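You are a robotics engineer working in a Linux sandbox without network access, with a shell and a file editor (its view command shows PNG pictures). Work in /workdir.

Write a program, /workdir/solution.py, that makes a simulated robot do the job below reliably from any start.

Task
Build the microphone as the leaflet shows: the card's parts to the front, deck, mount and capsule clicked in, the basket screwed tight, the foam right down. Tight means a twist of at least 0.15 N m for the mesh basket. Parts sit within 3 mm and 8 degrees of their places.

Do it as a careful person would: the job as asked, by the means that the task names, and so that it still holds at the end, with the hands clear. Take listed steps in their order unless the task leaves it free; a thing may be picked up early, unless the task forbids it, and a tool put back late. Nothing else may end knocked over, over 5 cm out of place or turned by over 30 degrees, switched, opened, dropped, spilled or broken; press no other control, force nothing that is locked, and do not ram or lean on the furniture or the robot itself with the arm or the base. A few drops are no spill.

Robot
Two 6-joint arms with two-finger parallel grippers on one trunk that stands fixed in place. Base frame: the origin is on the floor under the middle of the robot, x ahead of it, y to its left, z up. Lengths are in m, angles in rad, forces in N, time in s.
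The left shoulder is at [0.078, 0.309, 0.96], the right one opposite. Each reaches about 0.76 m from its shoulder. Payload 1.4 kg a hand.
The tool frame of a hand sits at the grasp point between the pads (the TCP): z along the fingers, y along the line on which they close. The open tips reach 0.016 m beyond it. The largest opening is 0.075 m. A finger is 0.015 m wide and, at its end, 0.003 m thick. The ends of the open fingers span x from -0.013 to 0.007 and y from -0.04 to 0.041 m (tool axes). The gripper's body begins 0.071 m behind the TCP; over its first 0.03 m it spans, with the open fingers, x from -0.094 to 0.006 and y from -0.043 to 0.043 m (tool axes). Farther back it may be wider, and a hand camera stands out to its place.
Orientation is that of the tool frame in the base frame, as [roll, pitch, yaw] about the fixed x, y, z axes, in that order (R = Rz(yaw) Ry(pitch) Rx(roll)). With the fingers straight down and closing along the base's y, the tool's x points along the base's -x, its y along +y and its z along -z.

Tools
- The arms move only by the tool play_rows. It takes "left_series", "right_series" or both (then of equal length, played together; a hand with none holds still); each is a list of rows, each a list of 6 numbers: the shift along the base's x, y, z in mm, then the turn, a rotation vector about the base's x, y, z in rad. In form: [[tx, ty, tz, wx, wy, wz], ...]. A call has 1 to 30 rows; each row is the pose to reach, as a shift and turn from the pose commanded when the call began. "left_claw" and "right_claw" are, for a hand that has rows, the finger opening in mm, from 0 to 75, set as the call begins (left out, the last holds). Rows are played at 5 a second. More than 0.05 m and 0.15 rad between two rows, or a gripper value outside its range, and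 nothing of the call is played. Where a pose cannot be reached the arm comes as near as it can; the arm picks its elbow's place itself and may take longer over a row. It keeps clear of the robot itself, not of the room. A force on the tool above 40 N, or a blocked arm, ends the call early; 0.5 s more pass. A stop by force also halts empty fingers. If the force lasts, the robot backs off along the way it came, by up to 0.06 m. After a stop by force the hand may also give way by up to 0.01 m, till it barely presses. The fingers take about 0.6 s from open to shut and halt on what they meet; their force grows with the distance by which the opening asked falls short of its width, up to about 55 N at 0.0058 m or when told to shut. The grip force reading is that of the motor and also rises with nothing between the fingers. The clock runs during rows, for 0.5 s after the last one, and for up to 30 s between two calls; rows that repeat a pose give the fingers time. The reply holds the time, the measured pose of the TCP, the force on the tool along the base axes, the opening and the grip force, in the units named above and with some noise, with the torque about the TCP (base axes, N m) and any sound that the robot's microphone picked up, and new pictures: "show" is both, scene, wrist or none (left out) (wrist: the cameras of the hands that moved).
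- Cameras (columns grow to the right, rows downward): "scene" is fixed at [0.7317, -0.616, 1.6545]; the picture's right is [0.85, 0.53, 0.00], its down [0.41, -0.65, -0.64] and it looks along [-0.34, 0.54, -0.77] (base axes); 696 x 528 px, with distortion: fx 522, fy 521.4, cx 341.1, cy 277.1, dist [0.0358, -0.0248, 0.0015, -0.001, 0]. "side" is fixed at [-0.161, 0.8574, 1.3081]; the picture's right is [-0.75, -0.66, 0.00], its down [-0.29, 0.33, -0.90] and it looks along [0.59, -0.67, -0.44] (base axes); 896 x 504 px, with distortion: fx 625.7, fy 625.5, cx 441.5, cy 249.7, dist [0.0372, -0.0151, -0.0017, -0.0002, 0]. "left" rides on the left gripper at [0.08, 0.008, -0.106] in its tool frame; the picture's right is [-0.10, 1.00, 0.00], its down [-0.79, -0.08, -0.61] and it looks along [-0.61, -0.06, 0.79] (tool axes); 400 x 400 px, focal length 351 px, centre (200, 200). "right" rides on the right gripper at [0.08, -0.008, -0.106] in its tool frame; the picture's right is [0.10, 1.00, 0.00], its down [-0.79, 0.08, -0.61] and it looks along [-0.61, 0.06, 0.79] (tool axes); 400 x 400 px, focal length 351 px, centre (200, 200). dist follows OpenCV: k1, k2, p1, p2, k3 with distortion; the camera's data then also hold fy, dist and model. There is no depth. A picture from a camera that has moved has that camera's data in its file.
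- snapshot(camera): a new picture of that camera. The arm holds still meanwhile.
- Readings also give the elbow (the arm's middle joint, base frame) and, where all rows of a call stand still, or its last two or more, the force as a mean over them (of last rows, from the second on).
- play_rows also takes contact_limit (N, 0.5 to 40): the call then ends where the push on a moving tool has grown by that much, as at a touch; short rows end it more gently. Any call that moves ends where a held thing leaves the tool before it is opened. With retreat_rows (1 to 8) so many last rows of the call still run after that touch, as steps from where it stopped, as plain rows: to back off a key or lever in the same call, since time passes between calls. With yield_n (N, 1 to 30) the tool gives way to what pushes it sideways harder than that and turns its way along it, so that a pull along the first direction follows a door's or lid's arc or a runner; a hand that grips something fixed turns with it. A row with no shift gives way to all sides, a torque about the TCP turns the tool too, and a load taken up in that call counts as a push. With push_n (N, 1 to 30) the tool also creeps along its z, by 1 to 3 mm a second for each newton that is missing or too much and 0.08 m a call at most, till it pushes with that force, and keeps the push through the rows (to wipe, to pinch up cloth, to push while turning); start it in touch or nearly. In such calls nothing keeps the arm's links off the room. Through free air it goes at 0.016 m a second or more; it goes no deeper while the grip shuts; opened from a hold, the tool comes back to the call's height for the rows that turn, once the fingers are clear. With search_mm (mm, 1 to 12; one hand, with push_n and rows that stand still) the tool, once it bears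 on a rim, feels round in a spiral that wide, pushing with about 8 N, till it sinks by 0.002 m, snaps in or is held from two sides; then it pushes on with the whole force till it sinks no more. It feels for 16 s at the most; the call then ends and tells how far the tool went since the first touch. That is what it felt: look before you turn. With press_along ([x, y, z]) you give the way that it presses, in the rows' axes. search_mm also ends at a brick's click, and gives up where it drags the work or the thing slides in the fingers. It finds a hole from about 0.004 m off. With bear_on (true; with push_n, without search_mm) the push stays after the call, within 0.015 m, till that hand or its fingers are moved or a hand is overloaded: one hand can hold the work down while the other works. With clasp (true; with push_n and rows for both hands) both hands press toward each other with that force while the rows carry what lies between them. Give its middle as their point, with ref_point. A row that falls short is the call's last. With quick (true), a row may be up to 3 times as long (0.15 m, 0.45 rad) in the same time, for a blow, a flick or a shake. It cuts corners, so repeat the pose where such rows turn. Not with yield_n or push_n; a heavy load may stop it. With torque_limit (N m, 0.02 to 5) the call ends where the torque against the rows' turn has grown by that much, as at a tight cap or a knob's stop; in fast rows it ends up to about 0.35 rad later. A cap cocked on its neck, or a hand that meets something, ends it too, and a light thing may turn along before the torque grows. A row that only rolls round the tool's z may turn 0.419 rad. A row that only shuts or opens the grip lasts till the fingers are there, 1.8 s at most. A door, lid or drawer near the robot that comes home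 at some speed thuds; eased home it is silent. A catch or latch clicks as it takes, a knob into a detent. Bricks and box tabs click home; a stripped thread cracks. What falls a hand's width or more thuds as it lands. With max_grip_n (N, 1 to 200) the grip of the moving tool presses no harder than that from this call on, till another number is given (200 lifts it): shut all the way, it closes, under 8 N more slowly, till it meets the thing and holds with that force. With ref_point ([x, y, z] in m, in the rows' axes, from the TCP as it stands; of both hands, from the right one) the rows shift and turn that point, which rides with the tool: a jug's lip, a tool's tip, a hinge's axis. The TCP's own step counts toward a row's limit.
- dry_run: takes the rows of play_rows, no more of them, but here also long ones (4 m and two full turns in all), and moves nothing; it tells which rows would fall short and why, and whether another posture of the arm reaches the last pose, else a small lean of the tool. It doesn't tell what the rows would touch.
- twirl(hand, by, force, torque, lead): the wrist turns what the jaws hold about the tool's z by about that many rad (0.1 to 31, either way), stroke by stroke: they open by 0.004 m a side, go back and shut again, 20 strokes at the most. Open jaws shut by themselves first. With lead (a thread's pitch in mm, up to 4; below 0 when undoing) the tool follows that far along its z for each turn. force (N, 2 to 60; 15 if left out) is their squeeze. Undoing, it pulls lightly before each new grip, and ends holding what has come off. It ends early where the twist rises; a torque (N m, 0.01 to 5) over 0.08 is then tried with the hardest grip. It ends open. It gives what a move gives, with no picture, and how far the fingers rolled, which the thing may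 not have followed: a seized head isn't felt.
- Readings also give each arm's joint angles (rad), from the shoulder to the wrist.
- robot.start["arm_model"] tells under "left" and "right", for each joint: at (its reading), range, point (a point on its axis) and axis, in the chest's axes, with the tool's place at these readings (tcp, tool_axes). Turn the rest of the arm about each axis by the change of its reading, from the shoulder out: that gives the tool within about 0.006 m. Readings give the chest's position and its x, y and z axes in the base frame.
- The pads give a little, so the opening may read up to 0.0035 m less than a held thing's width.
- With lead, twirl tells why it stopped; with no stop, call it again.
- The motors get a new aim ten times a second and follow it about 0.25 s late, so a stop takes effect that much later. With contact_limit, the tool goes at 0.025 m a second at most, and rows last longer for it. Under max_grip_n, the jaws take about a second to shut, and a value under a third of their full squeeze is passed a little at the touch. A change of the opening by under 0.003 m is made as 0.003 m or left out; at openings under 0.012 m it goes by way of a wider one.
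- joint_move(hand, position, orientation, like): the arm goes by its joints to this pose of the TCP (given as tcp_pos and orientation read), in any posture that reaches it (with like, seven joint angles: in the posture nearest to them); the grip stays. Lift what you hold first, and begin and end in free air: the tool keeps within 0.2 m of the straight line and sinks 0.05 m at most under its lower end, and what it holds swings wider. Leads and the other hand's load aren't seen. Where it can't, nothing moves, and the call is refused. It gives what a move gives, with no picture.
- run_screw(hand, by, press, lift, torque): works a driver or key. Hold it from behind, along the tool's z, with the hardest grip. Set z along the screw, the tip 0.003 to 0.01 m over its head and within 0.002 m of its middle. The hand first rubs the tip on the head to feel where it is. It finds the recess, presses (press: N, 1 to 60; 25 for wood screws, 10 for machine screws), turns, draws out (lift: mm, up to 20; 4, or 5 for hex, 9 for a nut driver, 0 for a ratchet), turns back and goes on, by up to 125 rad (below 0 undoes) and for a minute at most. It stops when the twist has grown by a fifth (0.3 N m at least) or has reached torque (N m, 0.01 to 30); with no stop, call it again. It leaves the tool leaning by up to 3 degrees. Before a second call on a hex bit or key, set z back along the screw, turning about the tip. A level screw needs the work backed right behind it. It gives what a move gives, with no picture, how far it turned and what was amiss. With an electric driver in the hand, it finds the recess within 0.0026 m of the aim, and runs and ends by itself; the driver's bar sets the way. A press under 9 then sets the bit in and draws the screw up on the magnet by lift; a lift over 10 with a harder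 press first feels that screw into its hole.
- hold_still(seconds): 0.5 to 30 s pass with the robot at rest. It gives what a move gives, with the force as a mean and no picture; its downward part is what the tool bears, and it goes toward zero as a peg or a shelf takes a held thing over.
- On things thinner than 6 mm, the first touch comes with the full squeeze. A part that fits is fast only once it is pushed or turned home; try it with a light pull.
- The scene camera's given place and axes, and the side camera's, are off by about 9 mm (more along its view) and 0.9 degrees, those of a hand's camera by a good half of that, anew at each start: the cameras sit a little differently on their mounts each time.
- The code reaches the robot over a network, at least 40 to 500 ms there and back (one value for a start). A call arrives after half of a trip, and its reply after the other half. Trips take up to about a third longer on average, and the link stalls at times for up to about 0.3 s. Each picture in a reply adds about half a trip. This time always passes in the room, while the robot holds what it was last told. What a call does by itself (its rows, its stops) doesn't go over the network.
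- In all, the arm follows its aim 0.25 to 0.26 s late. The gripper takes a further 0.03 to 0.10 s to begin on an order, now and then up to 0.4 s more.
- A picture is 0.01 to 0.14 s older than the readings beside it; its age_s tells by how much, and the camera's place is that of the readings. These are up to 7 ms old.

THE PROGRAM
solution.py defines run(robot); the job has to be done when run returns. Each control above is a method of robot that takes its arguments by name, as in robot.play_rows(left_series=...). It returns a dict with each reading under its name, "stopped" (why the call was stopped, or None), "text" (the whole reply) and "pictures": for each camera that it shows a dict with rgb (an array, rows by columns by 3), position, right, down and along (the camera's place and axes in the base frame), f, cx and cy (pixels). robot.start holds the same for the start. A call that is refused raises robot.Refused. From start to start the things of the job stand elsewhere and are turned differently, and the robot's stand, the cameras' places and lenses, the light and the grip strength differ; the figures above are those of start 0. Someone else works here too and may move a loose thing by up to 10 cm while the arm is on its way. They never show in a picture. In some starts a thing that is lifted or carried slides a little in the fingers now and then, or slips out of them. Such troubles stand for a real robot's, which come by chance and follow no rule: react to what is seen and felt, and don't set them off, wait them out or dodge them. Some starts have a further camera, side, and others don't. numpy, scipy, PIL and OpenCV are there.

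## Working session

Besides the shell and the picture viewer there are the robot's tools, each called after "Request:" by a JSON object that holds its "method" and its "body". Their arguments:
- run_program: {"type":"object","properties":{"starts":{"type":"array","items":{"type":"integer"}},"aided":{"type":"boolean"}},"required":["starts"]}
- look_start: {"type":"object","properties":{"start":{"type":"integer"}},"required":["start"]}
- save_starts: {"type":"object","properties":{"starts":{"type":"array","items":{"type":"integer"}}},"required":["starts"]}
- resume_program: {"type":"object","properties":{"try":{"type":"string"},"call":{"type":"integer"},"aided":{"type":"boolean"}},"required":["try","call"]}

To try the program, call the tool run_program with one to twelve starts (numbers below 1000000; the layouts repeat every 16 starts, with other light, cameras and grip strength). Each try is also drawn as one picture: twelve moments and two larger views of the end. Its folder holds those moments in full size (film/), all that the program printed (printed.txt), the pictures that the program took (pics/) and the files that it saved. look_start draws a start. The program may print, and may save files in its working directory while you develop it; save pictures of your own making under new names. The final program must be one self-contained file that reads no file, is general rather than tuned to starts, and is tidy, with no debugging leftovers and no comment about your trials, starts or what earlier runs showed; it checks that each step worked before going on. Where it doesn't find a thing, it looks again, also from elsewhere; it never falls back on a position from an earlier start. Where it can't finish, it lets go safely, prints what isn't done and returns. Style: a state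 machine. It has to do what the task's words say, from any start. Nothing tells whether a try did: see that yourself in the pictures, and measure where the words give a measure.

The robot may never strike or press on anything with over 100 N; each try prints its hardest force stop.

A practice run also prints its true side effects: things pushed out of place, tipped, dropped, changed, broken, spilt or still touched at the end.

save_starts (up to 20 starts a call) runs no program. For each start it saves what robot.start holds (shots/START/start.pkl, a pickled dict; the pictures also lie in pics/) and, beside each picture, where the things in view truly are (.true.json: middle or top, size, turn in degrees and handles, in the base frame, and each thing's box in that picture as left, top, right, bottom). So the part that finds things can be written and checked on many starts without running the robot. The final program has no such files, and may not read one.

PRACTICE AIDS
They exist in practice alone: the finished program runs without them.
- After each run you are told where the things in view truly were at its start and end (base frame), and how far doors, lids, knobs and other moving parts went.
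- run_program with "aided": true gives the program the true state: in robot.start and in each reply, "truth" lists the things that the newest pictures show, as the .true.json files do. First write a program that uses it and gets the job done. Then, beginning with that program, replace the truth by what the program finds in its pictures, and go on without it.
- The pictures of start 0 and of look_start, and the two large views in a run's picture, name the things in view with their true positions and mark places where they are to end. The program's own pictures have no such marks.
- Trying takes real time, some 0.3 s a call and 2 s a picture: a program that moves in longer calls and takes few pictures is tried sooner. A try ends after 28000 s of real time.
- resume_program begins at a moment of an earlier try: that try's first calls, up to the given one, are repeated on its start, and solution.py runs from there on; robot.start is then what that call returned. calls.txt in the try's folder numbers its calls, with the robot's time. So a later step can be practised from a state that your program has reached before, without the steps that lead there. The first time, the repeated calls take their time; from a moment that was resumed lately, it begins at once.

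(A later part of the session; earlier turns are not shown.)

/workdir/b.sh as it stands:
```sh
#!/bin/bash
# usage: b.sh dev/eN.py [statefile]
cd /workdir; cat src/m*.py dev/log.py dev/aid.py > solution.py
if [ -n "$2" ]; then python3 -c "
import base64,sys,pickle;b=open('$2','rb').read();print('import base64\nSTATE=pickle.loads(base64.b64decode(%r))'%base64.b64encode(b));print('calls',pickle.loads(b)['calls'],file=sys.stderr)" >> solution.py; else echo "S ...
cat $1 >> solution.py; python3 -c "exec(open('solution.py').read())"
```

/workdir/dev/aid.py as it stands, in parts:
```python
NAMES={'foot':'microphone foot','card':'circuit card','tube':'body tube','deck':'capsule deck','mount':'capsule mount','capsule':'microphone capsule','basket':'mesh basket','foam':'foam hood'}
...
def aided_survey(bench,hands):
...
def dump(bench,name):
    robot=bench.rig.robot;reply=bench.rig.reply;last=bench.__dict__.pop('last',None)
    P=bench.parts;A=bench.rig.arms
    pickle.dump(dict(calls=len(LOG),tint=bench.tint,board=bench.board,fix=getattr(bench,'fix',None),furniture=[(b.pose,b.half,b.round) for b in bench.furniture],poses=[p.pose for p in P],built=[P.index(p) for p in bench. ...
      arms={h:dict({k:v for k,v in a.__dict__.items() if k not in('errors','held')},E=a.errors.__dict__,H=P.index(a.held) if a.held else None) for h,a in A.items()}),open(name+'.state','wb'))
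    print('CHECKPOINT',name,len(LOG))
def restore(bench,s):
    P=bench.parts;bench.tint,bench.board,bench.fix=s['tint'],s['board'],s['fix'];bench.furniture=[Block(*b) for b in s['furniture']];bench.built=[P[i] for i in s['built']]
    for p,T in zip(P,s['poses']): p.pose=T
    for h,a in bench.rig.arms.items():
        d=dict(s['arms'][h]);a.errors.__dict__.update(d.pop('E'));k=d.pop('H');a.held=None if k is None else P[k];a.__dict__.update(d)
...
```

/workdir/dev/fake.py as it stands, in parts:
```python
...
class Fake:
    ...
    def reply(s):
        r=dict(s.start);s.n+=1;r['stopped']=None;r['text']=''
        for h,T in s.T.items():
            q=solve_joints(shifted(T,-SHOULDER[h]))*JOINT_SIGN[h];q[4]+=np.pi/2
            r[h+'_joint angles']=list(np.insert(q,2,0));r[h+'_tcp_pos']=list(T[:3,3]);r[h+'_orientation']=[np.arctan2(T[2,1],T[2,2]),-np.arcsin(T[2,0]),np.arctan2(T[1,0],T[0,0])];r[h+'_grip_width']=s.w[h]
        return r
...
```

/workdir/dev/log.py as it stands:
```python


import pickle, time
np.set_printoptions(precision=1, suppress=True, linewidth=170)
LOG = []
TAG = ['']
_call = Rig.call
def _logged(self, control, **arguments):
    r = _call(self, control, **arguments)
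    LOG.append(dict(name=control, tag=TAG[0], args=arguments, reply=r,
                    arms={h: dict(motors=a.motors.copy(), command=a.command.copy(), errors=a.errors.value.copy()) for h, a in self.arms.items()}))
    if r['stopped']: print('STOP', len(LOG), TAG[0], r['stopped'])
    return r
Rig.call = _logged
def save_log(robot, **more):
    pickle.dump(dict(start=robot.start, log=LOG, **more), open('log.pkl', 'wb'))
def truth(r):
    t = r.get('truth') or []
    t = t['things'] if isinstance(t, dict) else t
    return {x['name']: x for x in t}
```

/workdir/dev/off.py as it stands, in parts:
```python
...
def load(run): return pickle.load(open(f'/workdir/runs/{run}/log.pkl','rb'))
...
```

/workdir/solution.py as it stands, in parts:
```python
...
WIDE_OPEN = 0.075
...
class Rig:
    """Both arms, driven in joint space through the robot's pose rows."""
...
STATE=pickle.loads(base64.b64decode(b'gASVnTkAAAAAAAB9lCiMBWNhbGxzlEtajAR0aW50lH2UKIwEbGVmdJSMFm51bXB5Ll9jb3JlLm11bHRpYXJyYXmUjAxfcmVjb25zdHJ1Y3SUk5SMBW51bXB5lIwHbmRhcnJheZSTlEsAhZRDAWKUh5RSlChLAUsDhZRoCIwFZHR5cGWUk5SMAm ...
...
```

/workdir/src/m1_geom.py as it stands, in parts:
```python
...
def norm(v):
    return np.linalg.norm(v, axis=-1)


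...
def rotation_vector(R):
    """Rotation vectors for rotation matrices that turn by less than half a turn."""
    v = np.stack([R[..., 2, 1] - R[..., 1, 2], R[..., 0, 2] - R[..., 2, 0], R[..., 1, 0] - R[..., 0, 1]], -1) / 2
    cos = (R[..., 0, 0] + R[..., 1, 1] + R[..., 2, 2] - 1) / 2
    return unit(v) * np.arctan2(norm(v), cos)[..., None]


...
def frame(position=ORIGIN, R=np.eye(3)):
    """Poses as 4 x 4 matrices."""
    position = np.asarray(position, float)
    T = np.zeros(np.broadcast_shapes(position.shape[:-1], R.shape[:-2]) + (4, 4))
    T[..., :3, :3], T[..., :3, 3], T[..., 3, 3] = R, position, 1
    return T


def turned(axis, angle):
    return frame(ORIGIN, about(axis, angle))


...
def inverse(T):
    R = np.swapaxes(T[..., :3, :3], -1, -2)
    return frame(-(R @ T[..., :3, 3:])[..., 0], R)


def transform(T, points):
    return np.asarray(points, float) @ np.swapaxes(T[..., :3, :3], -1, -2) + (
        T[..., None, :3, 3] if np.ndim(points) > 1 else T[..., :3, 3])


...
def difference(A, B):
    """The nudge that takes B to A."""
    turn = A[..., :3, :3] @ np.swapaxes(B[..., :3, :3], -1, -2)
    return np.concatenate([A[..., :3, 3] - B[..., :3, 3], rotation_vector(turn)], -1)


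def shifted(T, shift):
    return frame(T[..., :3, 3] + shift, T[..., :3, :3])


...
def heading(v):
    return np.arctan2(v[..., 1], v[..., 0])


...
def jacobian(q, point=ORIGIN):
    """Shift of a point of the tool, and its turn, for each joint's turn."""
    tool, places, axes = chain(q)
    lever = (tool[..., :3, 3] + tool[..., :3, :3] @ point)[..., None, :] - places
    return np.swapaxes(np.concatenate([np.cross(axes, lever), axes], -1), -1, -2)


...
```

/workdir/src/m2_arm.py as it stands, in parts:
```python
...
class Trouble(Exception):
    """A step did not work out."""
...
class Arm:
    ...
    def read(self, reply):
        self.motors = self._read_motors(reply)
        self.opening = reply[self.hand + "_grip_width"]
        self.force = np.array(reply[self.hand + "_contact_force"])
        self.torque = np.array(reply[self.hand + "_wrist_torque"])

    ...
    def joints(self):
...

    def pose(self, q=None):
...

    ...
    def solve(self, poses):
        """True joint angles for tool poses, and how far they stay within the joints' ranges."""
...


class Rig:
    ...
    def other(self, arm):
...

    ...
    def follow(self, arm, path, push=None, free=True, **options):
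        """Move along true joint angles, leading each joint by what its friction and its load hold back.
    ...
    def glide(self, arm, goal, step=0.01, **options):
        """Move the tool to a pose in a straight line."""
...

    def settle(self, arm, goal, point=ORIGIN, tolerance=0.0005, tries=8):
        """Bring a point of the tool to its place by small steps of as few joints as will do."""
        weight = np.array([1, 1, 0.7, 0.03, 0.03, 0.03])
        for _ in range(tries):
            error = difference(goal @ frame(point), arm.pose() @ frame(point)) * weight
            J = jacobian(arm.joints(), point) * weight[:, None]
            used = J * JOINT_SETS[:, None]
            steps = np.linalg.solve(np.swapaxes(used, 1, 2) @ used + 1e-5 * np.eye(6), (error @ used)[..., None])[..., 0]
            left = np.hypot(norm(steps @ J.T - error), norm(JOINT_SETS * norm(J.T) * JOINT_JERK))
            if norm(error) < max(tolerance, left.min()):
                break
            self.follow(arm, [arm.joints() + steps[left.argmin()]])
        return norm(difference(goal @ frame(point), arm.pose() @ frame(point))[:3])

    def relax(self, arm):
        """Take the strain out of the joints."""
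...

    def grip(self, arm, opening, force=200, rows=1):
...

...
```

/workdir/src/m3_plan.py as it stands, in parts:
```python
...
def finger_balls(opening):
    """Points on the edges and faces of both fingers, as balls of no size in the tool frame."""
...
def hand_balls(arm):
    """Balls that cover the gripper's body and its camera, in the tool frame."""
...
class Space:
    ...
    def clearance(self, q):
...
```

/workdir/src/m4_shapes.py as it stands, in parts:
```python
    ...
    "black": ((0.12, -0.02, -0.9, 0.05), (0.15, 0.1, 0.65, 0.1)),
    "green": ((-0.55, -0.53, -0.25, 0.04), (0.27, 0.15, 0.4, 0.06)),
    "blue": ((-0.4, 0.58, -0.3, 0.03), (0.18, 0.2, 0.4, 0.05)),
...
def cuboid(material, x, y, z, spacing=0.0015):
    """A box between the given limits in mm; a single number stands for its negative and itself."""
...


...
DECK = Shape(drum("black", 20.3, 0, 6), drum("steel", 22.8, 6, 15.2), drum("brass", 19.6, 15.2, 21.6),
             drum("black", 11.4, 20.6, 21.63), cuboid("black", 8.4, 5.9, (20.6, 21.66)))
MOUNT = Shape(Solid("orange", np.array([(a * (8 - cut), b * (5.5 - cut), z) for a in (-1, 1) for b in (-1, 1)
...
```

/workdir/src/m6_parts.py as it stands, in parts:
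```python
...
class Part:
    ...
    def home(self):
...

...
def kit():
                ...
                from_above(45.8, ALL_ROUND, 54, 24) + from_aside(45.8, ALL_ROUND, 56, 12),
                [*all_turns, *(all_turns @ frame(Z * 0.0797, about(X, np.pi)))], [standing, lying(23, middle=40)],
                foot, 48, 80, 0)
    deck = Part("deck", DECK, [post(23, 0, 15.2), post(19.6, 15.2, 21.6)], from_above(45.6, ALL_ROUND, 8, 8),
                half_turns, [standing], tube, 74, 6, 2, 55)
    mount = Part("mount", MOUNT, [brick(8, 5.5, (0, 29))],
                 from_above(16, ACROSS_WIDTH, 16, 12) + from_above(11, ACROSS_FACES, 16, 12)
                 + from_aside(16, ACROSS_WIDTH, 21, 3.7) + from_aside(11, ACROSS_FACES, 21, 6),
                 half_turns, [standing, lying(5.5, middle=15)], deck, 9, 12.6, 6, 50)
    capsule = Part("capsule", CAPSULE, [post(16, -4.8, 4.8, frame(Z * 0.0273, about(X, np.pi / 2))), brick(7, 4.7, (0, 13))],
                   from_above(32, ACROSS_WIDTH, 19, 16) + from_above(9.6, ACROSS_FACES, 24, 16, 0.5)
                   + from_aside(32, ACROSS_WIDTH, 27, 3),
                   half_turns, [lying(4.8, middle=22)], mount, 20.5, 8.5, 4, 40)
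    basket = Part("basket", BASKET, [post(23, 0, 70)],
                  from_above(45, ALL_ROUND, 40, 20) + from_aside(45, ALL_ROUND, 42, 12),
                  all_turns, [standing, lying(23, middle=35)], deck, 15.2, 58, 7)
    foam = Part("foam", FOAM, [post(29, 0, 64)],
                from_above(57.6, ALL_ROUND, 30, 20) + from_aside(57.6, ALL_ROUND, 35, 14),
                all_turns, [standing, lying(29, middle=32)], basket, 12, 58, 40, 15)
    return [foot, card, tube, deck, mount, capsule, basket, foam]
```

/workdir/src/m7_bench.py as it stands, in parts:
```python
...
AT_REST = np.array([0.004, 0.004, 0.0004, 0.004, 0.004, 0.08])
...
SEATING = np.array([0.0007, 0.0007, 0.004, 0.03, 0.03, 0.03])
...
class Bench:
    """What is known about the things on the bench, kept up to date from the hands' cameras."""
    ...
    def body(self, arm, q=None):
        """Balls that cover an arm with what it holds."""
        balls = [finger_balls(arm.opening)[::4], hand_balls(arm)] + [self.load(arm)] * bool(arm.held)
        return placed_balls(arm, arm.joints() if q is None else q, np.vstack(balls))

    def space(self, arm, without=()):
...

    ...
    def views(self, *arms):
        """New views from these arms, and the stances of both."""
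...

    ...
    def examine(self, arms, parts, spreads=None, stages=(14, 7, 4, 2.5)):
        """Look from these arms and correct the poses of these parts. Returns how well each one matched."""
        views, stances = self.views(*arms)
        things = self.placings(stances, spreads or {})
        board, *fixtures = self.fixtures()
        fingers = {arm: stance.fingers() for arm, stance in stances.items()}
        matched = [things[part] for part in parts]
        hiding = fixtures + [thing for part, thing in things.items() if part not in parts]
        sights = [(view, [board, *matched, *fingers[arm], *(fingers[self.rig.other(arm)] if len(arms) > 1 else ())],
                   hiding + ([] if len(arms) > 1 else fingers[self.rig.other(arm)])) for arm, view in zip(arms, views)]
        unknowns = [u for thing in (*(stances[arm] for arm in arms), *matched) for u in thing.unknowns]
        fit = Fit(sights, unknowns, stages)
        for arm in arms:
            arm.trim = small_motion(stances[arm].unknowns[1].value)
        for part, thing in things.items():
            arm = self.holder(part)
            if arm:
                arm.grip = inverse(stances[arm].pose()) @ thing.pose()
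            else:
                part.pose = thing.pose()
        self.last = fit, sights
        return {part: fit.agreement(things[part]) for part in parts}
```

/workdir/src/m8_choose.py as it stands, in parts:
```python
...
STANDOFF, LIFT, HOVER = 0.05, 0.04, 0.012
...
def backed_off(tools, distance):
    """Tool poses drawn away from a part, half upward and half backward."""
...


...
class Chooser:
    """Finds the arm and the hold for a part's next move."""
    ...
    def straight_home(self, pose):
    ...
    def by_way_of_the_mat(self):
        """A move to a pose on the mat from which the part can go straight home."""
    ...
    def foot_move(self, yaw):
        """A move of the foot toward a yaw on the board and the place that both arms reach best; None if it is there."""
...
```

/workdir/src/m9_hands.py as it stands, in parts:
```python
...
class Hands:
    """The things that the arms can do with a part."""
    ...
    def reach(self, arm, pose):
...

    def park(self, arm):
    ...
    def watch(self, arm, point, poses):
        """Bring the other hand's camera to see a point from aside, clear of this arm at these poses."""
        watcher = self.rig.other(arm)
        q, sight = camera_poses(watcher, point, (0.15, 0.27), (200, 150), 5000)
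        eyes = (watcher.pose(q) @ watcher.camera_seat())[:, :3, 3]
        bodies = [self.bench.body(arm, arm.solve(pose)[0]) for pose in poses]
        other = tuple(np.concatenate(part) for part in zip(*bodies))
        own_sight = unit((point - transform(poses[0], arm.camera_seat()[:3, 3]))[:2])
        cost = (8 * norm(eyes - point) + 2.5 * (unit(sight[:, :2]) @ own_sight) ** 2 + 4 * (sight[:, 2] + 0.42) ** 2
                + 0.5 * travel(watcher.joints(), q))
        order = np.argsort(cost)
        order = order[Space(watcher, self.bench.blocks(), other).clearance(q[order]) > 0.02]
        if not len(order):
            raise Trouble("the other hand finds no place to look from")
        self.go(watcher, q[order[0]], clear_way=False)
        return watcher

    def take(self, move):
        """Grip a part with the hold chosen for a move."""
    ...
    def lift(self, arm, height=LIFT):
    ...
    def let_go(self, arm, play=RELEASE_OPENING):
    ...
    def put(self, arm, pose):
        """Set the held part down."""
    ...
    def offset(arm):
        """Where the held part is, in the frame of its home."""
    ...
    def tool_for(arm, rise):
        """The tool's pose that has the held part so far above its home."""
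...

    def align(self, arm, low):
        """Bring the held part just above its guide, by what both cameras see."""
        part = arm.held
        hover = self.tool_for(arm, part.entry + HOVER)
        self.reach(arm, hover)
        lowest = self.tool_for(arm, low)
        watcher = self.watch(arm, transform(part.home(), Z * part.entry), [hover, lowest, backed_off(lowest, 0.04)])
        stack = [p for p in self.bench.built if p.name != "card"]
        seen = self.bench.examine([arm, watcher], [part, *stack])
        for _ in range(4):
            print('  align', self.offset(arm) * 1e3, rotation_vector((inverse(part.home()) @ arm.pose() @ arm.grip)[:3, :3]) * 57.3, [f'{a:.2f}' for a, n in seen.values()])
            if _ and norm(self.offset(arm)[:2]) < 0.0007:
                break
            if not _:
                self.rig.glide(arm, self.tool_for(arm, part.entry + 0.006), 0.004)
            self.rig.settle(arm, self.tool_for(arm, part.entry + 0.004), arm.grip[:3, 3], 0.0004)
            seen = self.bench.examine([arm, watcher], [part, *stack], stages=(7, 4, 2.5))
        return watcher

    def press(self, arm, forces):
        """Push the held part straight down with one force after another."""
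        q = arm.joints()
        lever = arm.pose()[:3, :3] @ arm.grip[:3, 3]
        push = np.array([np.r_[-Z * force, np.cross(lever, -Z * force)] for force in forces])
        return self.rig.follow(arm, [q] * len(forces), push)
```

View /workdir/v/a.png

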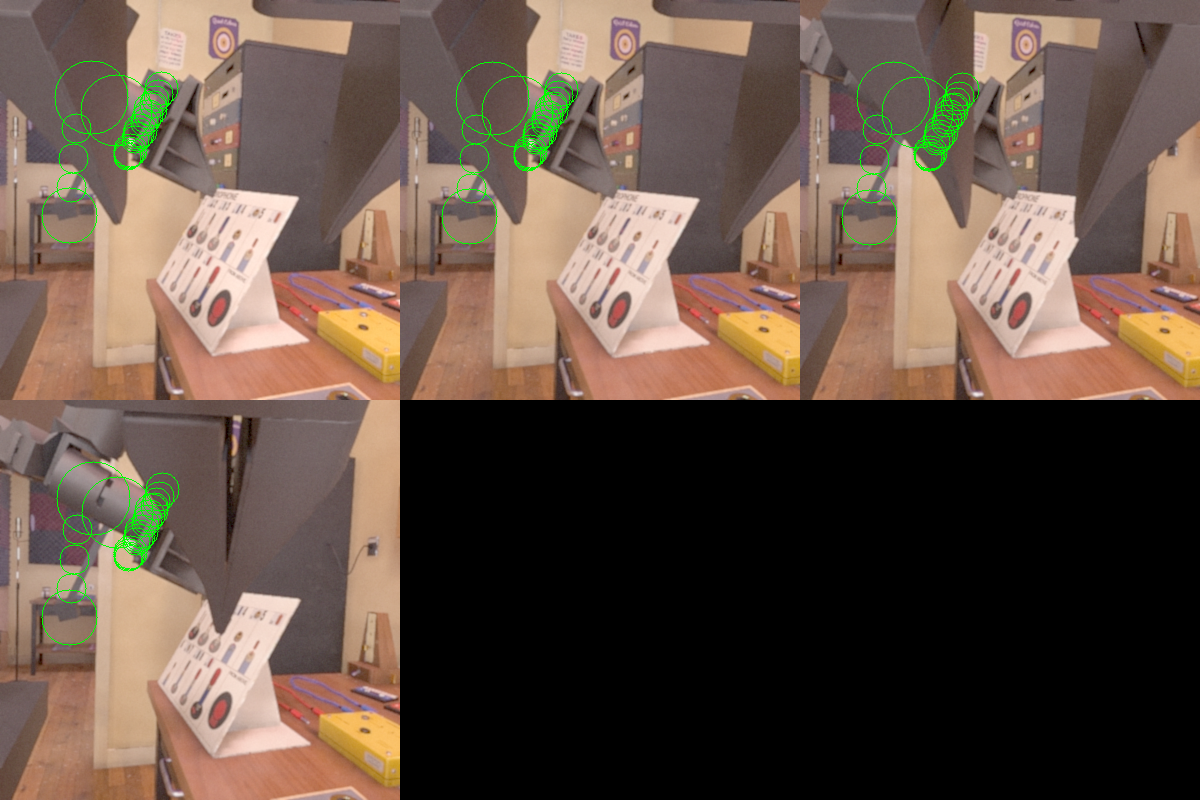

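```bash
cd /workdir; cat > dev/sub.py <<'E'
def sub(f,a,b,n=1):
    f=[x for x in __import__('glob').glob(f'/workdir/src/{f}_*.py')][0] if len(f)<=3 else f
    s=open(f).read();assert a in s,(f,a);open(f,'w').write(s.replace(a,b) if n==0 else s.replace(a,b,n))
E
python3 - <<'E'
exec(open('dev/sub.py').read())
sub('m4','''    "green": (''','''    "hole": ((0.05, 0, -1.7, 0.08), (0.2, 0.15, 0.6, 0.1)),
    "green": (''')
sub('m4','cuboid("black", 8.4, 5.9, (20.6, 21.66))','cuboid("hole", 8.4, 5.9, (20.6, 21.66))')
sub('m7','''        balls = [finger_balls(arm.opening)[::4], hand_balls(arm)] + [self.load(arm)] * bool(arm.held)''','''        balls = [finger_balls(arm.opening)[::4], finger_balls(WIDE_OPEN)[::3], hand_balls(arm)]
        balls += [self.load(arm)] * bool(arm.held)''')
sub('m9','clearance(q[order]) > 0.02]','clearance(q[order]) > 0.028]')
sub('m9','(0.15, 0.27)','(0.17, 0.3)')
sub('m9','[hover, lowest, backed_off(lowest, 0.04)]','[hover, lowest, backed_off(lowest, 0.04), shifted(lowest, -Z * 0.04)]')
E
cat > dev/e8.py <<'E'


def sound(rig): return rig.reply.get('heard') or ''
def rel(bench,part):
    T=truth(bench.rig.reply);n=NAMES[part.name]
    if n in T and NAMES['foot'] in T:
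        a,b=T[n],T[NAMES['foot']];print('  TRUE',part.name,(np.array(a['centre'])-b['centre'])[:2]*1e3,'z',(np.array(a['foot_top_z'])-.769)*1e3,'yaw',a['yaw']-b['yaw'],a['tilt'],'foot',b['centre'],b['yaw'],{k:v for k,v in a.items() if k not in('name','centre','size','yaw','tilt','foot_top_z')})
def probe(hands,arm,low,top):
    rig=hands.rig;part=arm.held;out=[]
    r=part.entry+.002
    while r>low-.0065:
        r-=.002 if (r>part.entry-.007 or r<low+.004) else min(.012,r-low-.003)
        rig.glide(arm,hands.tool_for(arm,r),.004,free=False);o=hands.offset(arm)*1e3;out.append(f'{r*1e3:.0f}:{o[2]:.1f}({o[0]:.1f},{o[1]:.1f}){sound(rig)}')
        if o[2]-r*1e3>7: break
    print('  down',' '.join(out));out=[]
    for f in range(3,top+1,3):
        st=hands.press(arm,[f-1.5,f]);o=hands.offset(arm)*1e3;out.append(f'{f}N:{o[2]:.1f}({o[0]:.1f},{o[1]:.1f}){sound(rig)}{st or ""}')
        if sound(rig) or st: break
    rig.relax(arm);print('  push',' '.join(out),'relaxed',hands.offset(arm)*1e3)
def spun(T,axis,a): return frame(axis)@turned(Z,a)@frame(-axis)@T
def screw(bench,hands,arm,watcher):
    rig=bench.rig;part=arm.held;axis=part.home()[:3,3];T0=arm.pose()
    A=np.arange(-2.5,2.51,.05);q,room=arm.solve(spun(T0,axis,A));ok=(room>.1)&(bench.space(arm,bench.parts).clearance(q)>.02)
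    lo=hi=50
    while lo>0 and ok[lo-1]: lo-=1
    while hi<100 and ok[hi+1]: hi+=1
    lo,hi=A[lo],A[hi];print('stroke range',lo,hi);lo=max(lo,-1.2);hi=min(hi,1.2);a=0;total=0
    yaw=lambda:heading((arm.pose()[:3,:3]@T0[:3,:3].T)[:2,0])
    rig.grip(arm,0,14)
    for stroke in range(8):
        out=[]
        while a>lo+.05:
            b=max(lo,a-.4);dz=arm.pose()[2,3]-T0[2,3];P=shifted(spun(T0,axis,np.linspace(a,b,5)[1:]),Z*dz)
            lever=axis-P[:,:3,3];st=rig.follow(arm,arm.solve(P)[0],np.c_[np.tile(-Z*5,(4,1)),np.cross(lever,-Z*5)]);total+=a-b;a=b
            short=yaw()-a;out.append(f'{total:.1f}:s{short*1e3:.0f},t{arm.torque[2]*100:.0f},z{hands.offset(arm)[2]*1e3:.1f}{sound(rig)}{st or ""}')
            if short>.03 or st: break
        print(' ',' '.join(out));bench.views(watcher);rel(bench,part)
        if short>.03 or st: break
        rig.relax(arm);dz=arm.pose()[2,3]-T0[2,3];rig.grip(arm,.058)
        rig.follow(arm,arm.solve(shifted(spun(T0,axis,np.linspace(a,hi,20)[1:]),Z*dz))[0]);a=hi;rig.settle(arm,shifted(spun(T0,axis,a),Z*dz),tolerance=.0015,tries=2);rig.grip(arm,0,14);a=yaw()
        arm.grip=inverse(arm.pose())@spun(shifted(T0,Z*dz),axis,a)@G0[0]
    dump(bench,'screwed')
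G0=[None]
def run(robot):
    rig=Rig(robot);bench=Bench(rig);hands=Hands(bench);foot=bench.foot
    try:
        if STATE: restore(bench,STATE)
        else: aided_survey(bench,hands);dump(bench,'survey')
        while len(bench.built)==1 and (plan:=Chooser(bench,foot).foot_move(np.pi/2*(-1 if bench.parts[1].pose[2,2]>.9 else 1))):
            hands.park(rig.other(plan.arm))
            hands.take(plan);z=plan.arm.pose()[2,3];hands.lift(plan.arm,.03);print('lifted',(plan.arm.pose()[2,3]-z)*1e3,plan.arm.force)
            hands.put(plan.arm,plan.goal)
            print(bench.examine([plan.arm],[foot],{foot:AT_REST},(25,14,7,4,2.5))[foot],difference(foot.pose,plan.goal)*1e3)
            dump(bench,'foot')
        for part in bench.parts[len(bench.built):]:
            plan=Chooser(bench,part).straight_home(part.pose)
            if not plan:
                plan=Chooser(bench,part).by_way_of_the_mat();print('VIA',part.name,plan.arm.hand,np.degrees(plan.tilt))
                hands.park(rig.other(plan.arm));hands.take(plan);hands.lift(plan.arm);hands.put(plan.arm,plan.goal);plan=Chooser(bench,part).straight_home(part.pose)
            arm=plan.arm;print('==',part.name,arm.hand,np.degrees(plan.tilt),plan.width,plan.through)
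            hands.park(rig.other(arm));hands.take(plan);hands.lift(arm)
            low=0 if plan.through else part.engaged
            watcher=hands.align(arm,low);dump(bench,part.name+'_hover')
            probe(hands,arm,low,{'card':0,'tube':3,'foam':15,'basket':3}.get(part.name,30))
            stack=[p for p in bench.built if p.name!='card']
            bench.examine([arm,watcher],[part,*stack]);print('  seen',hands.offset(arm)*1e3);rel(bench,part)
            if part.name=='basket': dump(bench,'basket_on');G0[0]=arm.grip;screw(bench,hands,arm,watcher)
            hands.let_go(arm);bench.built.append(part)
            if part.name=='card':
                part.pose=part.home()
            r=bench.examine([arm,watcher],[part,*stack],{part:SEATING});print('  after',difference(part.pose,part.home())*1e3,'%.2f %d'%r[part]);rel(bench,part)
            dump(bench,part.name)
        for arm in rig.arms.values(): hands.park(arm)
    finally:
        save_log(robot)
E
./b.sh dev/e8.py; python3 dev/t14.py 11
```

```text
11 foot l40 [47  0 90] [l110] card_ l80*(5.4) tube l30(1.1) deck l20(1.5) mount l30(1.5) capsule r30(1.3) basket r30(1.4) foam r30(1.4) 3
```

Request:
{"method": "run_program", "body": {"starts": [11], "aided": true}}

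```text
start 11: the program crashed; ended at 777 s after 338 calls; force stops 0; side effects: mic basket is still touched; mic tube is still touched; mic deck is still touched; mic basket does not stay where it was left; picture: runs/015_start11/film.png
truly, at the start (base frame, m): microphone foot middle [0.502, 0.03, 0.833], turned 75.0 degrees; circuit card middle [0.399, 0.077, 0.774], turned 40.0 degrees; body tube middle [0.556, 0.185, 0.809], turned -117.0 degrees; foam hood middle [0.485, -0.305, 0.792], turned -172.0 degrees; capsule deck middle [0.482, 0.263, 0.78], turned 173.0 degrees; capsule mount middle [0.415, 0.265, 0.783], turned -90.0 degrees; microphone capsule middle [0.415, -0.085, 0.794], turned -90.0 degrees; mesh basket middle [0.505, -0.09, 0.804], turned -90.0 degrees; microphone kit board middle [0.46, 0.045, 0.779], turned -90.0 degrees; cassette deck rewind button middle [0.645, 0.135, 0.826], slid to -0.0 (shut 0.0, open 0.002); cassette deck play button middle [0.645, 0.095, 0.826], slid to -0.0 (shut 0.0, open 0.002); cassette deck power switch middle [0.659, 0.21, 0.835], turned to 0.0 degrees (shut 0.0, open 50.0); cassette deck forward button middle [0.645, 0.055, 0.826], slid to -0.0 (shut 0.0, open 0.002); disc writer verify button middle [0.63, -0.353, 0.802], slid to -0.0 (shut 0.0, open 0.002); drum sampler erase button middle [0.635, -0.525, 0.807], slid to -0.0 (shut 0.0, open 0.002); cassette deck stop button middle [0.645, 0.015, 0.826], slid to -0.0 (shut 0.0, open 0.002)
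truly, at the end (base frame, m): microphone foot middle [0.46, 0.01, 0.84], turned 90.0 degrees; circuit card middle [0.465, 0.014, 0.863], turned 90.0 degrees; body tube middle [0.459, 0.014, 0.863], turned -179.0 degrees; foam hood middle [0.485, -0.305, 0.792], turned -172.0 degrees; capsule deck middle [0.458, 0.019, 0.908], turned 88.0 degrees; capsule mount middle [0.457, 0.021, 0.922], turned -91.0 degrees; microphone capsule middle [0.456, 0.025, 0.95], turned -94.0 degrees; mesh basket middle [0.535, 0.006, 0.847], turned -69.0 degrees; cassette deck dub button middle [0.645, -0.025, 0.826], slid to -0.0 (shut 0.0, open 0.002); cassette deck stop button middle [0.645, 0.015, 0.826], slid to -0.0 (shut 0.0, open 0.002); microphone kit board middle [0.46, 0.045, 0.779], turned -90.0 degrees; cassette deck forward button middle [0.645, 0.055, 0.826], slid to -0.0 (shut 0.0, open 0.002); cassette deck play button middle [0.645, 0.095, 0.826], slid to -0.0 (shut 0.0, open 0.002); cassette deck input knob middle [0.66, -0.095, 0.831], turned to 162.0 degrees (shut 0.0, open 270.0); cassette deck rewind button middle [0.645, 0.135, 0.826], slid to -0.0 (shut 0.0, open 0.002); cassette deck middle [0.715, 0.055, 0.794], turned -90.0 degrees
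truly, parts that move: cassette deck rewind button slides from 0 (shut) to 2 (open) mm: -0 at the start, -0 to -0 on the way, -0 at the end; cassette deck play button slides from 0 (shut) to 2 (open) mm: -0 at the start, -0 to -0 on the way, -0 at the end; cassette deck power switch turns from 0 (shut) to 50 (open) degrees: 0 at the start, 0 to 0 on the way, 0 at the end; cassette deck forward button slides from 0 (shut) to 2 (open) mm: -0 at the start, -0 to -0 on the way, -0 at the end; disc writer verify button slides from 0 (shut) to 2 (open) mm: -0 at the start, -0 to -0 on the way, -0 at the end; drum sampler erase button slides from 0 (shut) to 2 (open) mm: -0 at the start, -0 to -0 on the way, -0 at the end; cassette deck stop button slides from 0 (shut) to 2 (open) mm: -0 at the start, -0 to -0 on the way, -0 at the end; drum sampler play button slides from 0 (shut) to 2 (open) mm: -0 at the start, -0 to -0 on the way, -0 at the end
'0.91', '0.93']
  align [ 0.6  0.6 16.1] [0.2 0.2 0.2] ['0.57', '0.64', '0.92', '0.86']
  align [-0.  -0.6 16.6] [-0.7  0.1 -0. ] ['0.60', '0.65', '0.90', '0.87']
CHECKPOINT mount_hover 260
  down 13:12.8(0.3,-0.5) 11:12.3(-1.2,-1.5) 9:12.0(-0.8,-1.7) 7:11.8(-0.9,-1.7) 5:11.7(-0.8,-1.9)
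  push 3N:11.0(-0.7,-1.2) 6N:8.1(0.6,0.1) 9N:0.1(0.8,0.4) 12N:-1.5(0.3,0.8) 15N:-2.6(0.7,1.6) 18N:-4.5(0.3,2.5)snap relaxed [-0.4 -0.   0.4]
  seen [-0.3 -0.4  1.9]
  TRUE mount [1. 0.] z [132. 162.] yaw -182.0 2 foot [0.463, -0.002, 0.833] 90.0 {}
  after [ -0.1  -0.2   0.7 -17.8   8.2   0.7] 0.84 103
  TRUE mount [0. 0.] z [132. 161.] yaw -182.0 0 foot [0.463, -0.002, 0.833] 90.0 {}
CHECKPOINT mount 277
== capsule left 29.999999999999996 0.032 True
seen (np.float64(0.8869565217391304), 115)
spare 0.018 settled 0.6676135852716127
width 0.0308 0.032
  align [ 1.   2.1 16.7] [-0.7  0.   0.5] ['0.86', '0.70', '0.95', '0.90', '0.90']
  align [-0.2 -0.1 15.6] [ 0.  -0.2  1.1] ['0.87', '0.62', '0.56', '0.84', '1.00']
CHECKPOINT capsule_hover 300
  down 8:5.7(-0.1,0.1) 7:5.6(-0.2,0.1) 5:5.2(-0.4,-0.1) 3:5.0(-0.9,0.2) 1:4.7(-0.4,-0.3) -1:4.8(-0.8,-0.1) -3:4.8(-0.7,-0.3)
  push 3N:4.5(-0.6,0.2) 6N:3.8(-0.3,0.5) 9N:2.6(-0.9,1.4) 12N:1.7(-0.6,2.2) 15N:0.7(-0.3,2.7) 18N:-1.0(0.2,3.8)snap relaxed [0.1 0.2 3.7]
  seen [-0.6 -4.3 12.7]
  TRUE capsule [0. 0.] z [153. 197.] yaw -184.0 1 foot [0.464, -0.002, 0.833] 90.0 {}
  after [  5.4  -0.2   7.6   0.9 -12.6  -6.4] 0.77 13
  TRUE capsule [0. 0.] z [153. 196.] yaw -184.0 0 foot [0.464, -0.002, 0.833] 90.0 {}
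CHECKPOINT capsule 319
== basket right 29.999999999999996 0.045 False
seen (np.float64(0.9930555555555556), 144)
spare 0.018 settled 0.9717019608093286
width 0.0448 0.045
  align [   5262.  -116024.8   -1511.6] [-23.6  -0.8 -30.4] ['0.73', '0.00', '0.00', '0.00', '0.00', '0.00']
Traceback (most recent call last):
  File "solution.py", line 1634, in run
    watcher=hands.align(arm,low);dump(bench,part.name+'_hover')
  File "solution.py", line 1464, in align
    self.rig.glide(arm, self.tool_for(arm, part.entry + 0.006), 0.004)
    ~~~~~~~~~~~~~~^^^^^^^^^^^^^^^^^^^^^^^^^^^^^^^^^^^^^^^^^^^^^^^^^^^^
  File "solution.py", line 325, in glide
    raise Trouble("a pose is out of reach")
<run_path>.Trouble: a pose is out of reach
```

```bash
cd /workdir; head -62 runs/015_start11/printed.txt | cut -c1-260; python3 - <<'E'
import pickle,numpy as np
for n in ('card','deck','mount','capsule'):
    s=pickle.load(open(f'/workdir/runs/015_start11/{n}.state','rb'));R=s['poses'][0][:3,:3];print(n,np.abs(R@R.T-np.eye(3)).max())
E
```

```text
CHECKPOINT survey 33
seen (np.float64(0.9719298245614035), 285)
spare 0.018 settled 0.4614859684877745
width 0.0369 0.0368
lifted 11.622225240206397 [ -1.   -0.2 -15.4]
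over [-5.4  3.4 22.3  7.8 15.  -2.4] [ -1.6   2.2 -13.5]
(np.float64(0.9606481481481481), 432) [-3.6  1.9 -0.1 -0.4 -1.8  0.5]
CHECKPOINT foot 58
VIA card left 110.0
seen (np.float64(0.4782608695652174), 138)
spare 0.018 settled 0.6356991211588181
width 0.0311 0.032
over [-0.4  1.6 22.7 -1.4  1.6  4.9] [ 0.9 -1.2 -0.7]
held (np.float64(0.4881889763779528), 127)
== card left 80.0 0.032 False
seen (np.float64(0.06299212598425197), 127)
spare 0.018 settled 0.7083095816766429
width 0.0311 0.032
  align [-1.3  4.3 80.2] [ 0.5 -0.7 -0.2] ['0.81', '0.75']
  align [ 0.2 -0.1 78.3] [ 0.2 -0.3 -0. ] ['0.86', '0.76']
CHECKPOINT card_hover 96
  down 74:73.9(0.1,0.0) 72:73.4(0.1,0.1) 70:70.9(0.6,-0.0) 68:68.0(0.6,0.5) 66:67.1(0.4,0.4) 60:61.1(0.6,0.4) 58:57.1(-0.1,-0.0) 56:56.7(0.3,-0.1) 54:53.5(0.4,0.2) 52:51.6(0.2,-0.5) 50:50.9(0.1,-0.2)
  push  relaxed [ 0.1 -0.2 50.9]
  seen [ 0.2  0.  50.7]
  TRUE card [6. 0.] z [105. 171.] yaw 0.0 0 foot [0.463, -0.002, 0.833] 90.0 {}
  after [-0.5  0.2 -0.4  2.6 11.1 -7.2] 0.68 77
  TRUE card [6. 0.] z [ 54. 120.] yaw 0.0 1 foot [0.463, -0.002, 0.833] 90.0 {}
CHECKPOINT card 113
== tube left 29.999999999999996 0.0458 True
seen (np.float64(0.8888888888888888), 234)
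spare 0.018 settled 0.35004965777154595
width 0.0452 0.0458
  align [ 6.4  1.8 87.3] [ 0.5 -0.4  1.6] ['0.66', '0.74']
  align [-1.  -0.2 83.9] [ 0.1 -0.3 -0.5] ['0.67', '0.71']
  align [-1.1  0.3 83.8] [ 0.3 -0.2  0.1] ['0.67', '0.71']
  align [-0.1 -0.4 83.9] [ 0.4 -0.1  1.1] ['0.67', '0.71']
CHECKPOINT tube_hover 142
  down 80:76.0(-0.6,-0.6) 78:74.9(-0.7,0.7) 76:72.1(-0.3,0.8) 74:70.5(-0.5,1.0) 72:66.6(-0.9,0.2) 60:56.9(-0.4,0.3) 48:44.6(-0.8,1.2) 36:32.1(0.6,2.1) 24:23.1(-0.0,0.5) 12:12.8(-0.5,0.1) 3:5.7(-0.9,0.5) 1:6.0(-1.6,-1.6) -1:5.0(-1.7,-1.4) -3:5.0(-1.7,-1.7)
  push 3N:5.0(-1.2,-1.7) relaxed [-1.6 -2.   5.5]
  seen [-1.4 -2.1  5.5]
  TRUE tube [ 2. -1.] z [ 54. 134.] yaw 88.0 0 foot [0.463, -0.002, 0.833] 90.0 {}
  after [ -0.4  -0.3  -0.5  -4.8   5.5 -10.9] 0.75 424
  TRUE tube [0. 0.] z [ 48. 128.] yaw -269.0 0 foot [0.463, -0.002, 0.833] 90.0 {}
CHECKPOINT tube 163
== deck left 20.0 0.0456 True
seen (np.float64(0.8526645768025078), 319)
spare 0.018 settled 0.8814918638917747
width 0.0448 0.0456
  align [ 0.5  0.7 17.2] [ 0.2 -0.8  3.2] ['0.57', '0.67', '0.90']
  align [1.1 2.2 9.8] [ 1.1 -0.4  0.8] ['0.55', '0.66', '0.85']
  align [-0.9 -1.7 10.1] [-0.5  0.2  0.5] ['0.55', '0.70', '0.88']
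  align [0.4 0.3 9.9] [ 0.  -0.2  0.7] ['0.53', '0.67', '0.85']
CHECKPOINT deck_hover 207
  down 6:6.0(0.7,-1.1) 4:3.6(0.8,0.4) 2:2.3(-0.2,-0.5) 0:2.1(0.2,-0.8) -2:1.3(-0.0,-0.6) -4:1.1(-1.0,-0.5) -6:1.0(-0.3,-1.0) -8:0.8(-0.2,-1.1)
  push 3N:0.3(-0.2,-0.6) 6N:-0.4(0.2,-0.6) 9N:-0.9(0.5,-0.4) 12N:-1.9(0.0,0.2) 15N:-2.7(0.9,0.4) 18N:-3.6(1.3,0.6) 21N:-5.4(2.4,2.1) 24N:-8.0(2.3,3.2)snap relaxed [ 0.2 -0.5 -0.4]
  seen [ 0.1 -0.5 -0.3]
  TRUE deck [0. 0.] z [122. 144.] yaw -3.0 0 foot [0.463, -0.002, 0.833] 90.0 {}
  after [ 0.7  0.2 -0.2 10.4 -1.6  8.1] 0.83 500
  TRUE deck [0. 0.] z [122. 144.] yaw -3.0 0 foot [0.463, -0.002, 0.833] 90.0 {}
CHECKPOINT deck 229
== mount left 29.999999999999996 0.016 True
seen (np.float64(0.9404761904761905), 84)
card 1.4666046155298318e-12
deck 7.0290123916905145e-06
mount 0.005138265869369052
capsule 2.4756992818715267
```

```bash
cd /workdir
python3 - <<'E'
exec(open('dev/sub.py').read())
sub('m1','''def transform(T, points):''','''def rigid(T):
    """T without the rounding errors that long chains of poses gather."""
    u, _, v = np.linalg.svd(T[:3, :3])
    return frame(T[:3, 3], u @ v)


def transform(T, points):''')
sub('m7','arm.grip = inverse(stances[arm].pose()) @ thing.pose()','arm.grip = rigid(inverse(stances[arm].pose()) @ thing.pose())')
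sub('m7','part.pose = thing.pose()','part.pose = rigid(thing.pose())')
sub('m2','tolerance=0.0005, tries=8):','tolerance=0.0005, tries=8, upright=0.7):')
sub('m2','np.array([1, 1, 0.7, 0.03','np.array([1, 1, upright, 0.03')
sub('m6','deck, 9, 12.6, 6, 50)','deck, 10, 12, 6, 50)')
sub('m6','mount, 20.5, 8.5, 4, 40)','mount, 21, 8, 4, 40)')
sub('m6','deck, 15.2, 58, 7)','deck, 15.2, 60, 7)')
s=open('src/m9_hands.py').read()
a=s.index('    def align(');b=s.index('    def press(')
s=s[:a]+'''    def look(self, arm, watcher, stages=(7, 4, 2.5)):
        """Measure the held part against the microphone with both cameras."""
        stack = [p for p in self.bench.built if p.name != "card"]
        seen = self.bench.examine([arm, watcher], [arm.held, *stack], stages=stages)
        print('  look', self.offset(arm) * 1e3, rotation_vector((inverse(arm.held.home()) @ arm.pose() @ arm.grip)[:3, :3]) * 57.3, *[f'{a:.2f}' for a, n in seen.values()])

    def hover(self, arm, low):
        """Bring the held part over the microphone, and the other hand to watch it go down so low."""
        part = arm.held
        hover, lowest = self.tool_for(arm, part.entry + HOVER), self.tool_for(arm, low)
        self.reach(arm, hover)
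        watcher = self.watch(arm, transform(part.home(), Z * part.entry),
                             [hover, lowest, backed_off(lowest, 0.04), shifted(lowest, -Z * 0.04)])
        self.look(arm, watcher, (14, 7, 4, 2.5))
        return watcher

    @staticmethod
    def pitched(arm, q, rise):
        """Joint angles from which the held part is higher by the shoulder's pitch alone."""
        return q + np.multiply.outer(rise / jacobian(q, arm.grip[:3, 3])[2, 1], np.eye(6)[1])

    def align(self, arm, watcher, mouth):
        """Bring the held part to where the shoulder's pitch alone takes it into a mouth at that height."""
        def above(rise):
            return arm.pose(self.pitched(arm, arm.solve(self.tool_for(arm, mouth))[0], rise))

        self.rig.glide(arm, above(0.005), 0.004)
        for _ in range(4):
            self.rig.settle(arm, above(0.004), arm.grip[:3, 3], 0.0004, upright=0.25)
            self.look(arm, watcher)
            miss = difference(above(self.offset(arm)[2] - mouth) @ arm.grip, arm.pose() @ arm.grip)
            if norm(miss[:2]) < 0.0007 and norm(miss[3:]) < 0.035:
                break

    def sink(self, arm, rise):
        """Lower the held part to a height without moving it aside."""
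        drop = rise - self.offset(arm)[2]
        steps = np.linspace(0, drop, 3 + int(abs(drop) / 0.002))[1:]
        self.rig.follow(arm, self.pitched(arm, arm.joints(), steps), free=False)

    def enter(self, arm, watcher, mouth):
        """Get the held part into a mouth at that height."""
        for _ in range(4):
            self.align(arm, watcher, mouth)
            self.sink(arm, mouth - 0.006)
            for force in (0, 3, 6):
                if force:
                    self.press(arm, [force / 2, force])
                print('  enter', mouth * 1e3, force, self.offset(arm) * 1e3)
                if self.offset(arm)[2] < mouth - 0.0022 - 0.0002 * force:
                    return
            self.rig.relax(arm)
            self.sink(arm, mouth + 0.004)
        raise Trouble(f"the {arm.held.name} does not go in")

'''+s[b:]
open('src/m9_hands.py','w').write(s)
f='dev/e8.py'
sub(f,'''    r=part.entry+.002
    while r>low-.0065:
        r-=.002 if (r>part.entry-.007 or r<low+.004) else min(.012,r-low-.003)''','''    r=hands.offset(arm)[2]
    while r>low-.003:
        r-=.003 if r<low+.008 else min(.012,r-low-.005)''')
sub(f,"watcher=hands.align(arm,low);dump(bench,part.name+'_hover')","watcher=hands.hover(arm,low);dump(bench,part.name+'_hover');hands.enter(arm,watcher,part.entry)\n            if part.name=='basket': hands.align(arm,watcher,.008);low=0")
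sub('dev/aid.py',"for p,T in zip(P,s['poses']): p.pose=T","for p,T in zip(P,s['poses']): p.pose=None if T is None else rigid(T)")
E
./b.sh dev/e8.py runs/015_start11/deck.state
```

```text
calls 229
```

Request:
{"method": "resume_program", "body": {"try": "015_start11", "call": 229, "aided": true}}

```text
start 11: the program crashed; ended at 1028 s after 231 calls; force stops 0; side effects: none; picture: runs/016_start11/film.png
truly, at the start (base frame, m): microphone foot middle [0.502, 0.03, 0.833], turned 75.0 degrees; circuit card middle [0.399, 0.077, 0.774], turned 40.0 degrees; body tube middle [0.556, 0.185, 0.809], turned -117.0 degrees; foam hood middle [0.485, -0.305, 0.792], turned -172.0 degrees; capsule deck middle [0.482, 0.263, 0.78], turned 173.0 degrees; capsule mount middle [0.415, 0.265, 0.783], turned -90.0 degrees; microphone capsule middle [0.415, -0.085, 0.794], turned -90.0 degrees; mesh basket middle [0.505, -0.09, 0.804], turned -90.0 degrees; microphone kit board middle [0.46, 0.045, 0.779], turned -90.0 degrees; cassette deck rewind button middle [0.645, 0.135, 0.826], slid to -0.0 (shut 0.0, open 0.002); cassette deck play button middle [0.645, 0.095, 0.826], slid to -0.0 (shut 0.0, open 0.002); cassette deck power switch middle [0.659, 0.21, 0.835], turned to 0.0 degrees (shut 0.0, open 50.0); cassette deck forward button middle [0.645, 0.055, 0.826], slid to -0.0 (shut 0.0, open 0.002); disc writer verify button middle [0.63, -0.353, 0.802], slid to -0.0 (shut 0.0, open 0.002); drum sampler erase button middle [0.635, -0.525, 0.807], slid to -0.0 (shut 0.0, open 0.002); cassette deck stop button middle [0.645, 0.015, 0.826], slid to -0.0 (shut 0.0, open 0.002)
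truly, at the end (base frame, m): microphone foot middle [0.463, -0.002, 0.833], turned 89.0 degrees; circuit card middle [0.469, -0.003, 0.856], turned 89.0 degrees; body tube middle [0.463, -0.002, 0.857], turned -180.0 degrees; foam hood middle [0.485, -0.305, 0.792], turned -172.0 degrees; capsule deck middle [0.463, -0.003, 0.902], turned 85.0 degrees; capsule mount middle [0.463, -0.003, 0.916], turned -94.0 degrees; microphone capsule middle [0.463, -0.003, 0.944], turned -93.0 degrees; mesh basket middle [0.463, -0.003, 0.943], turned -68.0 degrees; microphone kit board middle [0.46, 0.045, 0.779], turned -90.0 degrees; cassette deck dub button middle [0.645, -0.025, 0.826], slid to -0.0 (shut 0.0, open 0.002); cassette deck stop button middle [0.645, 0.015, 0.826], slid to -0.0 (shut 0.0, open 0.002); cassette deck forward button middle [0.645, 0.055, 0.826], slid to -0.0 (shut 0.0, open 0.002); cassette deck play button middle [0.645, 0.095, 0.826], slid to -0.0 (shut 0.0, open 0.002); cassette deck input knob middle [0.66, -0.095, 0.831], turned to 162.0 degrees (shut 0.0, open 270.0); cassette deck rewind button middle [0.645, 0.135, 0.826], slid to -0.0 (shut 0.0, open 0.002); cassette deck middle [0.715, 0.055, 0.794], turned -90.0 degrees
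truly, parts that move: cassette deck rewind button slides from 0 (shut) to 2 (open) mm: -0 at the start, -0 to -0 on the way, -0 at the end; cassette deck play button slides from 0 (shut) to 2 (open) mm: -0 at the start, -0 to -0 on the way, -0 at the end; cassette deck power switch turns from 0 (shut) to 50 (open) degrees: 0 at the start, 0 to 0 on the way, 0 at the end; cassette deck forward button slides from 0 (shut) to 2 (open) mm: -0 at the start, -0 to -0 on the way, -0 at the end; disc writer verify button slides from 0 (shut) to 2 (open) mm: -0 at the start, -0 to -0 on the way, -0 at the end; drum sampler erase button slides from 0 (shut) to 2 (open) mm: -0 at the start, -0 to -0 on the way, -0 at the end; cassette deck stop button slides from 0 (shut) to 2 (open) mm: -0 at the start, -0 to -0 on the way, -0 at the end; drum sampler play button slides from 0 (shut) to 2 (open) mm: -0 at the start, -0 to -0 on the way, -0 at the end
0.1 -0.1 -0.8] 0.87 0.00 1.00 0.80 0.55 0.88
  enter 60.0 0 [-0.2 -0.5 56.3]
  look [ 0.4  0.4 11.9] [ 0.1 -0.6  0.4] 0.90 0.00 0.97 0.69 0.00 0.00
  look [ 0.4 -0.6 13. ] [ 0.1 -0.5  0.6] 0.85 0.00 0.94 0.64 0.00 0.00
  down 5:4.4(0.5,-0.6) 2:4.3(1.1,-0.3) -1:4.2(0.7,-1.0) -4:4.1(0.9,-1.3)
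  push 3N:3.7(0.9,-0.8) relaxed [ 0.6 -1.3  4.4]
  seen [-0.2  0.1  4.1]
  TRUE basket [0. 0.] z [141. 211.] yaw -180.0 0 foot [0.464, -0.002, 0.833] 90.0 {}
CHECKPOINT basket_on 151
stroke range -0.5500000000000069 1.149999999999987
  0.4:s5,t5,z2.8 0.6:s-1,t0,z2.9
  TRUE basket [-1.  0.] z [141. 211.] yaw -211.0 0 foot [0.464, -0.002, 0.833] 90.0 {}
  1.0:s6,t5,z2.7 1.4:s7,t2,z2.1 1.8:s7,t5,z1.7 2.2:s5,t2,z1.8 2.2:s1,t6,z1.6
  TRUE basket [0. 0.] z [141. 211.] yaw 52.0 0 foot [0.463, -0.002, 0.833] 89.0 {}
  2.6:s8,t5,z1.6 3.0:s3,t5,z1.2 3.4:s5,t6,z1.1 3.8:s7,t9,z1.2 3.9:s7,t4,z1.0
  TRUE basket [0. 0.] z [141. 211.] yaw -45.0 0 foot [0.463, -0.002, 0.833] 89.0 {}
  4.3:s4,t4,z0.7 4.7:s5,t4,z0.4 5.1:s3,t3,z-0.1 5.5:s4,t0,z-2.3 5.6:s1,t-1,z-2.4pop
  TRUE basket [ 0. -1.] z [140. 210.] yaw -136.0 0 foot [0.463, -0.002, 0.833] 89.0 {}
  6.0:s5,t-1,z-2.0 6.4:s2,t2,z-2.7 6.8:s5,t5,z-3.0 7.2:s6,t8,z-4.8 7.3:s-0,t1,z-5.1
  TRUE basket [ 0. -1.] z [140. 210.] yaw -227.0 0 foot [0.463, -0.002, 0.833] 89.0 {}
  7.7:s6,t1,z-5.8 8.1:s2,t1,z-6.6 8.5:s4,t2,z-6.7 8.9:s2,t5,z-6.8 9.0:s-1,t-2,z-7.1
  TRUE basket [ 0. -1.] z [140. 210.] yaw 38.0 0 foot [0.463, -0.002, 0.833] 89.0 {}
  9.4:s9,t2,z-8.5 9.8:s5,t8,z-9.1 10.2:s3,t5,z-9.0 10.6:s7,t2,z-9.2 10.7:s5,t2,z-9.3
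  TRUE basket [ 0. -1.] z [139. 209.] yaw -59.0 0 foot [0.463, -0.002, 0.833] 89.0 {}
  11.1:s3,t5,z-8.9 11.5:s5,t5,z-9.3 11.9:s7,t9,z-9.7 12.3:s3,t4,z-9.6 12.4:s2,t1,z-9.8
  TRUE basket [ 0. -1.] z [139. 209.] yaw -157.0 0 foot [0.463, -0.002, 0.833] 89.0 {}
CHECKPOINT screwed 229
Traceback (most recent call last):
  File "solution.py", line 1683, in run
    hands.let_go(arm);bench.built.append(part)
    ~~~~~~~~~~~~^^^^^
  File "solution.py", line 1430, in let_go
    self.rig.glide(arm, backed_off(arm.pose(), 0.04), 0.007)
    ~~~~~~~~~~~~~~^^^^^^^^^^^^^^^^^^^^^^^^^^^^^^^^^^^^^^^^^^
  File "solution.py", line 331, in glide
    raise Trouble("a pose is out of reach")
<run_path>.Trouble: a pose is out of reach
```

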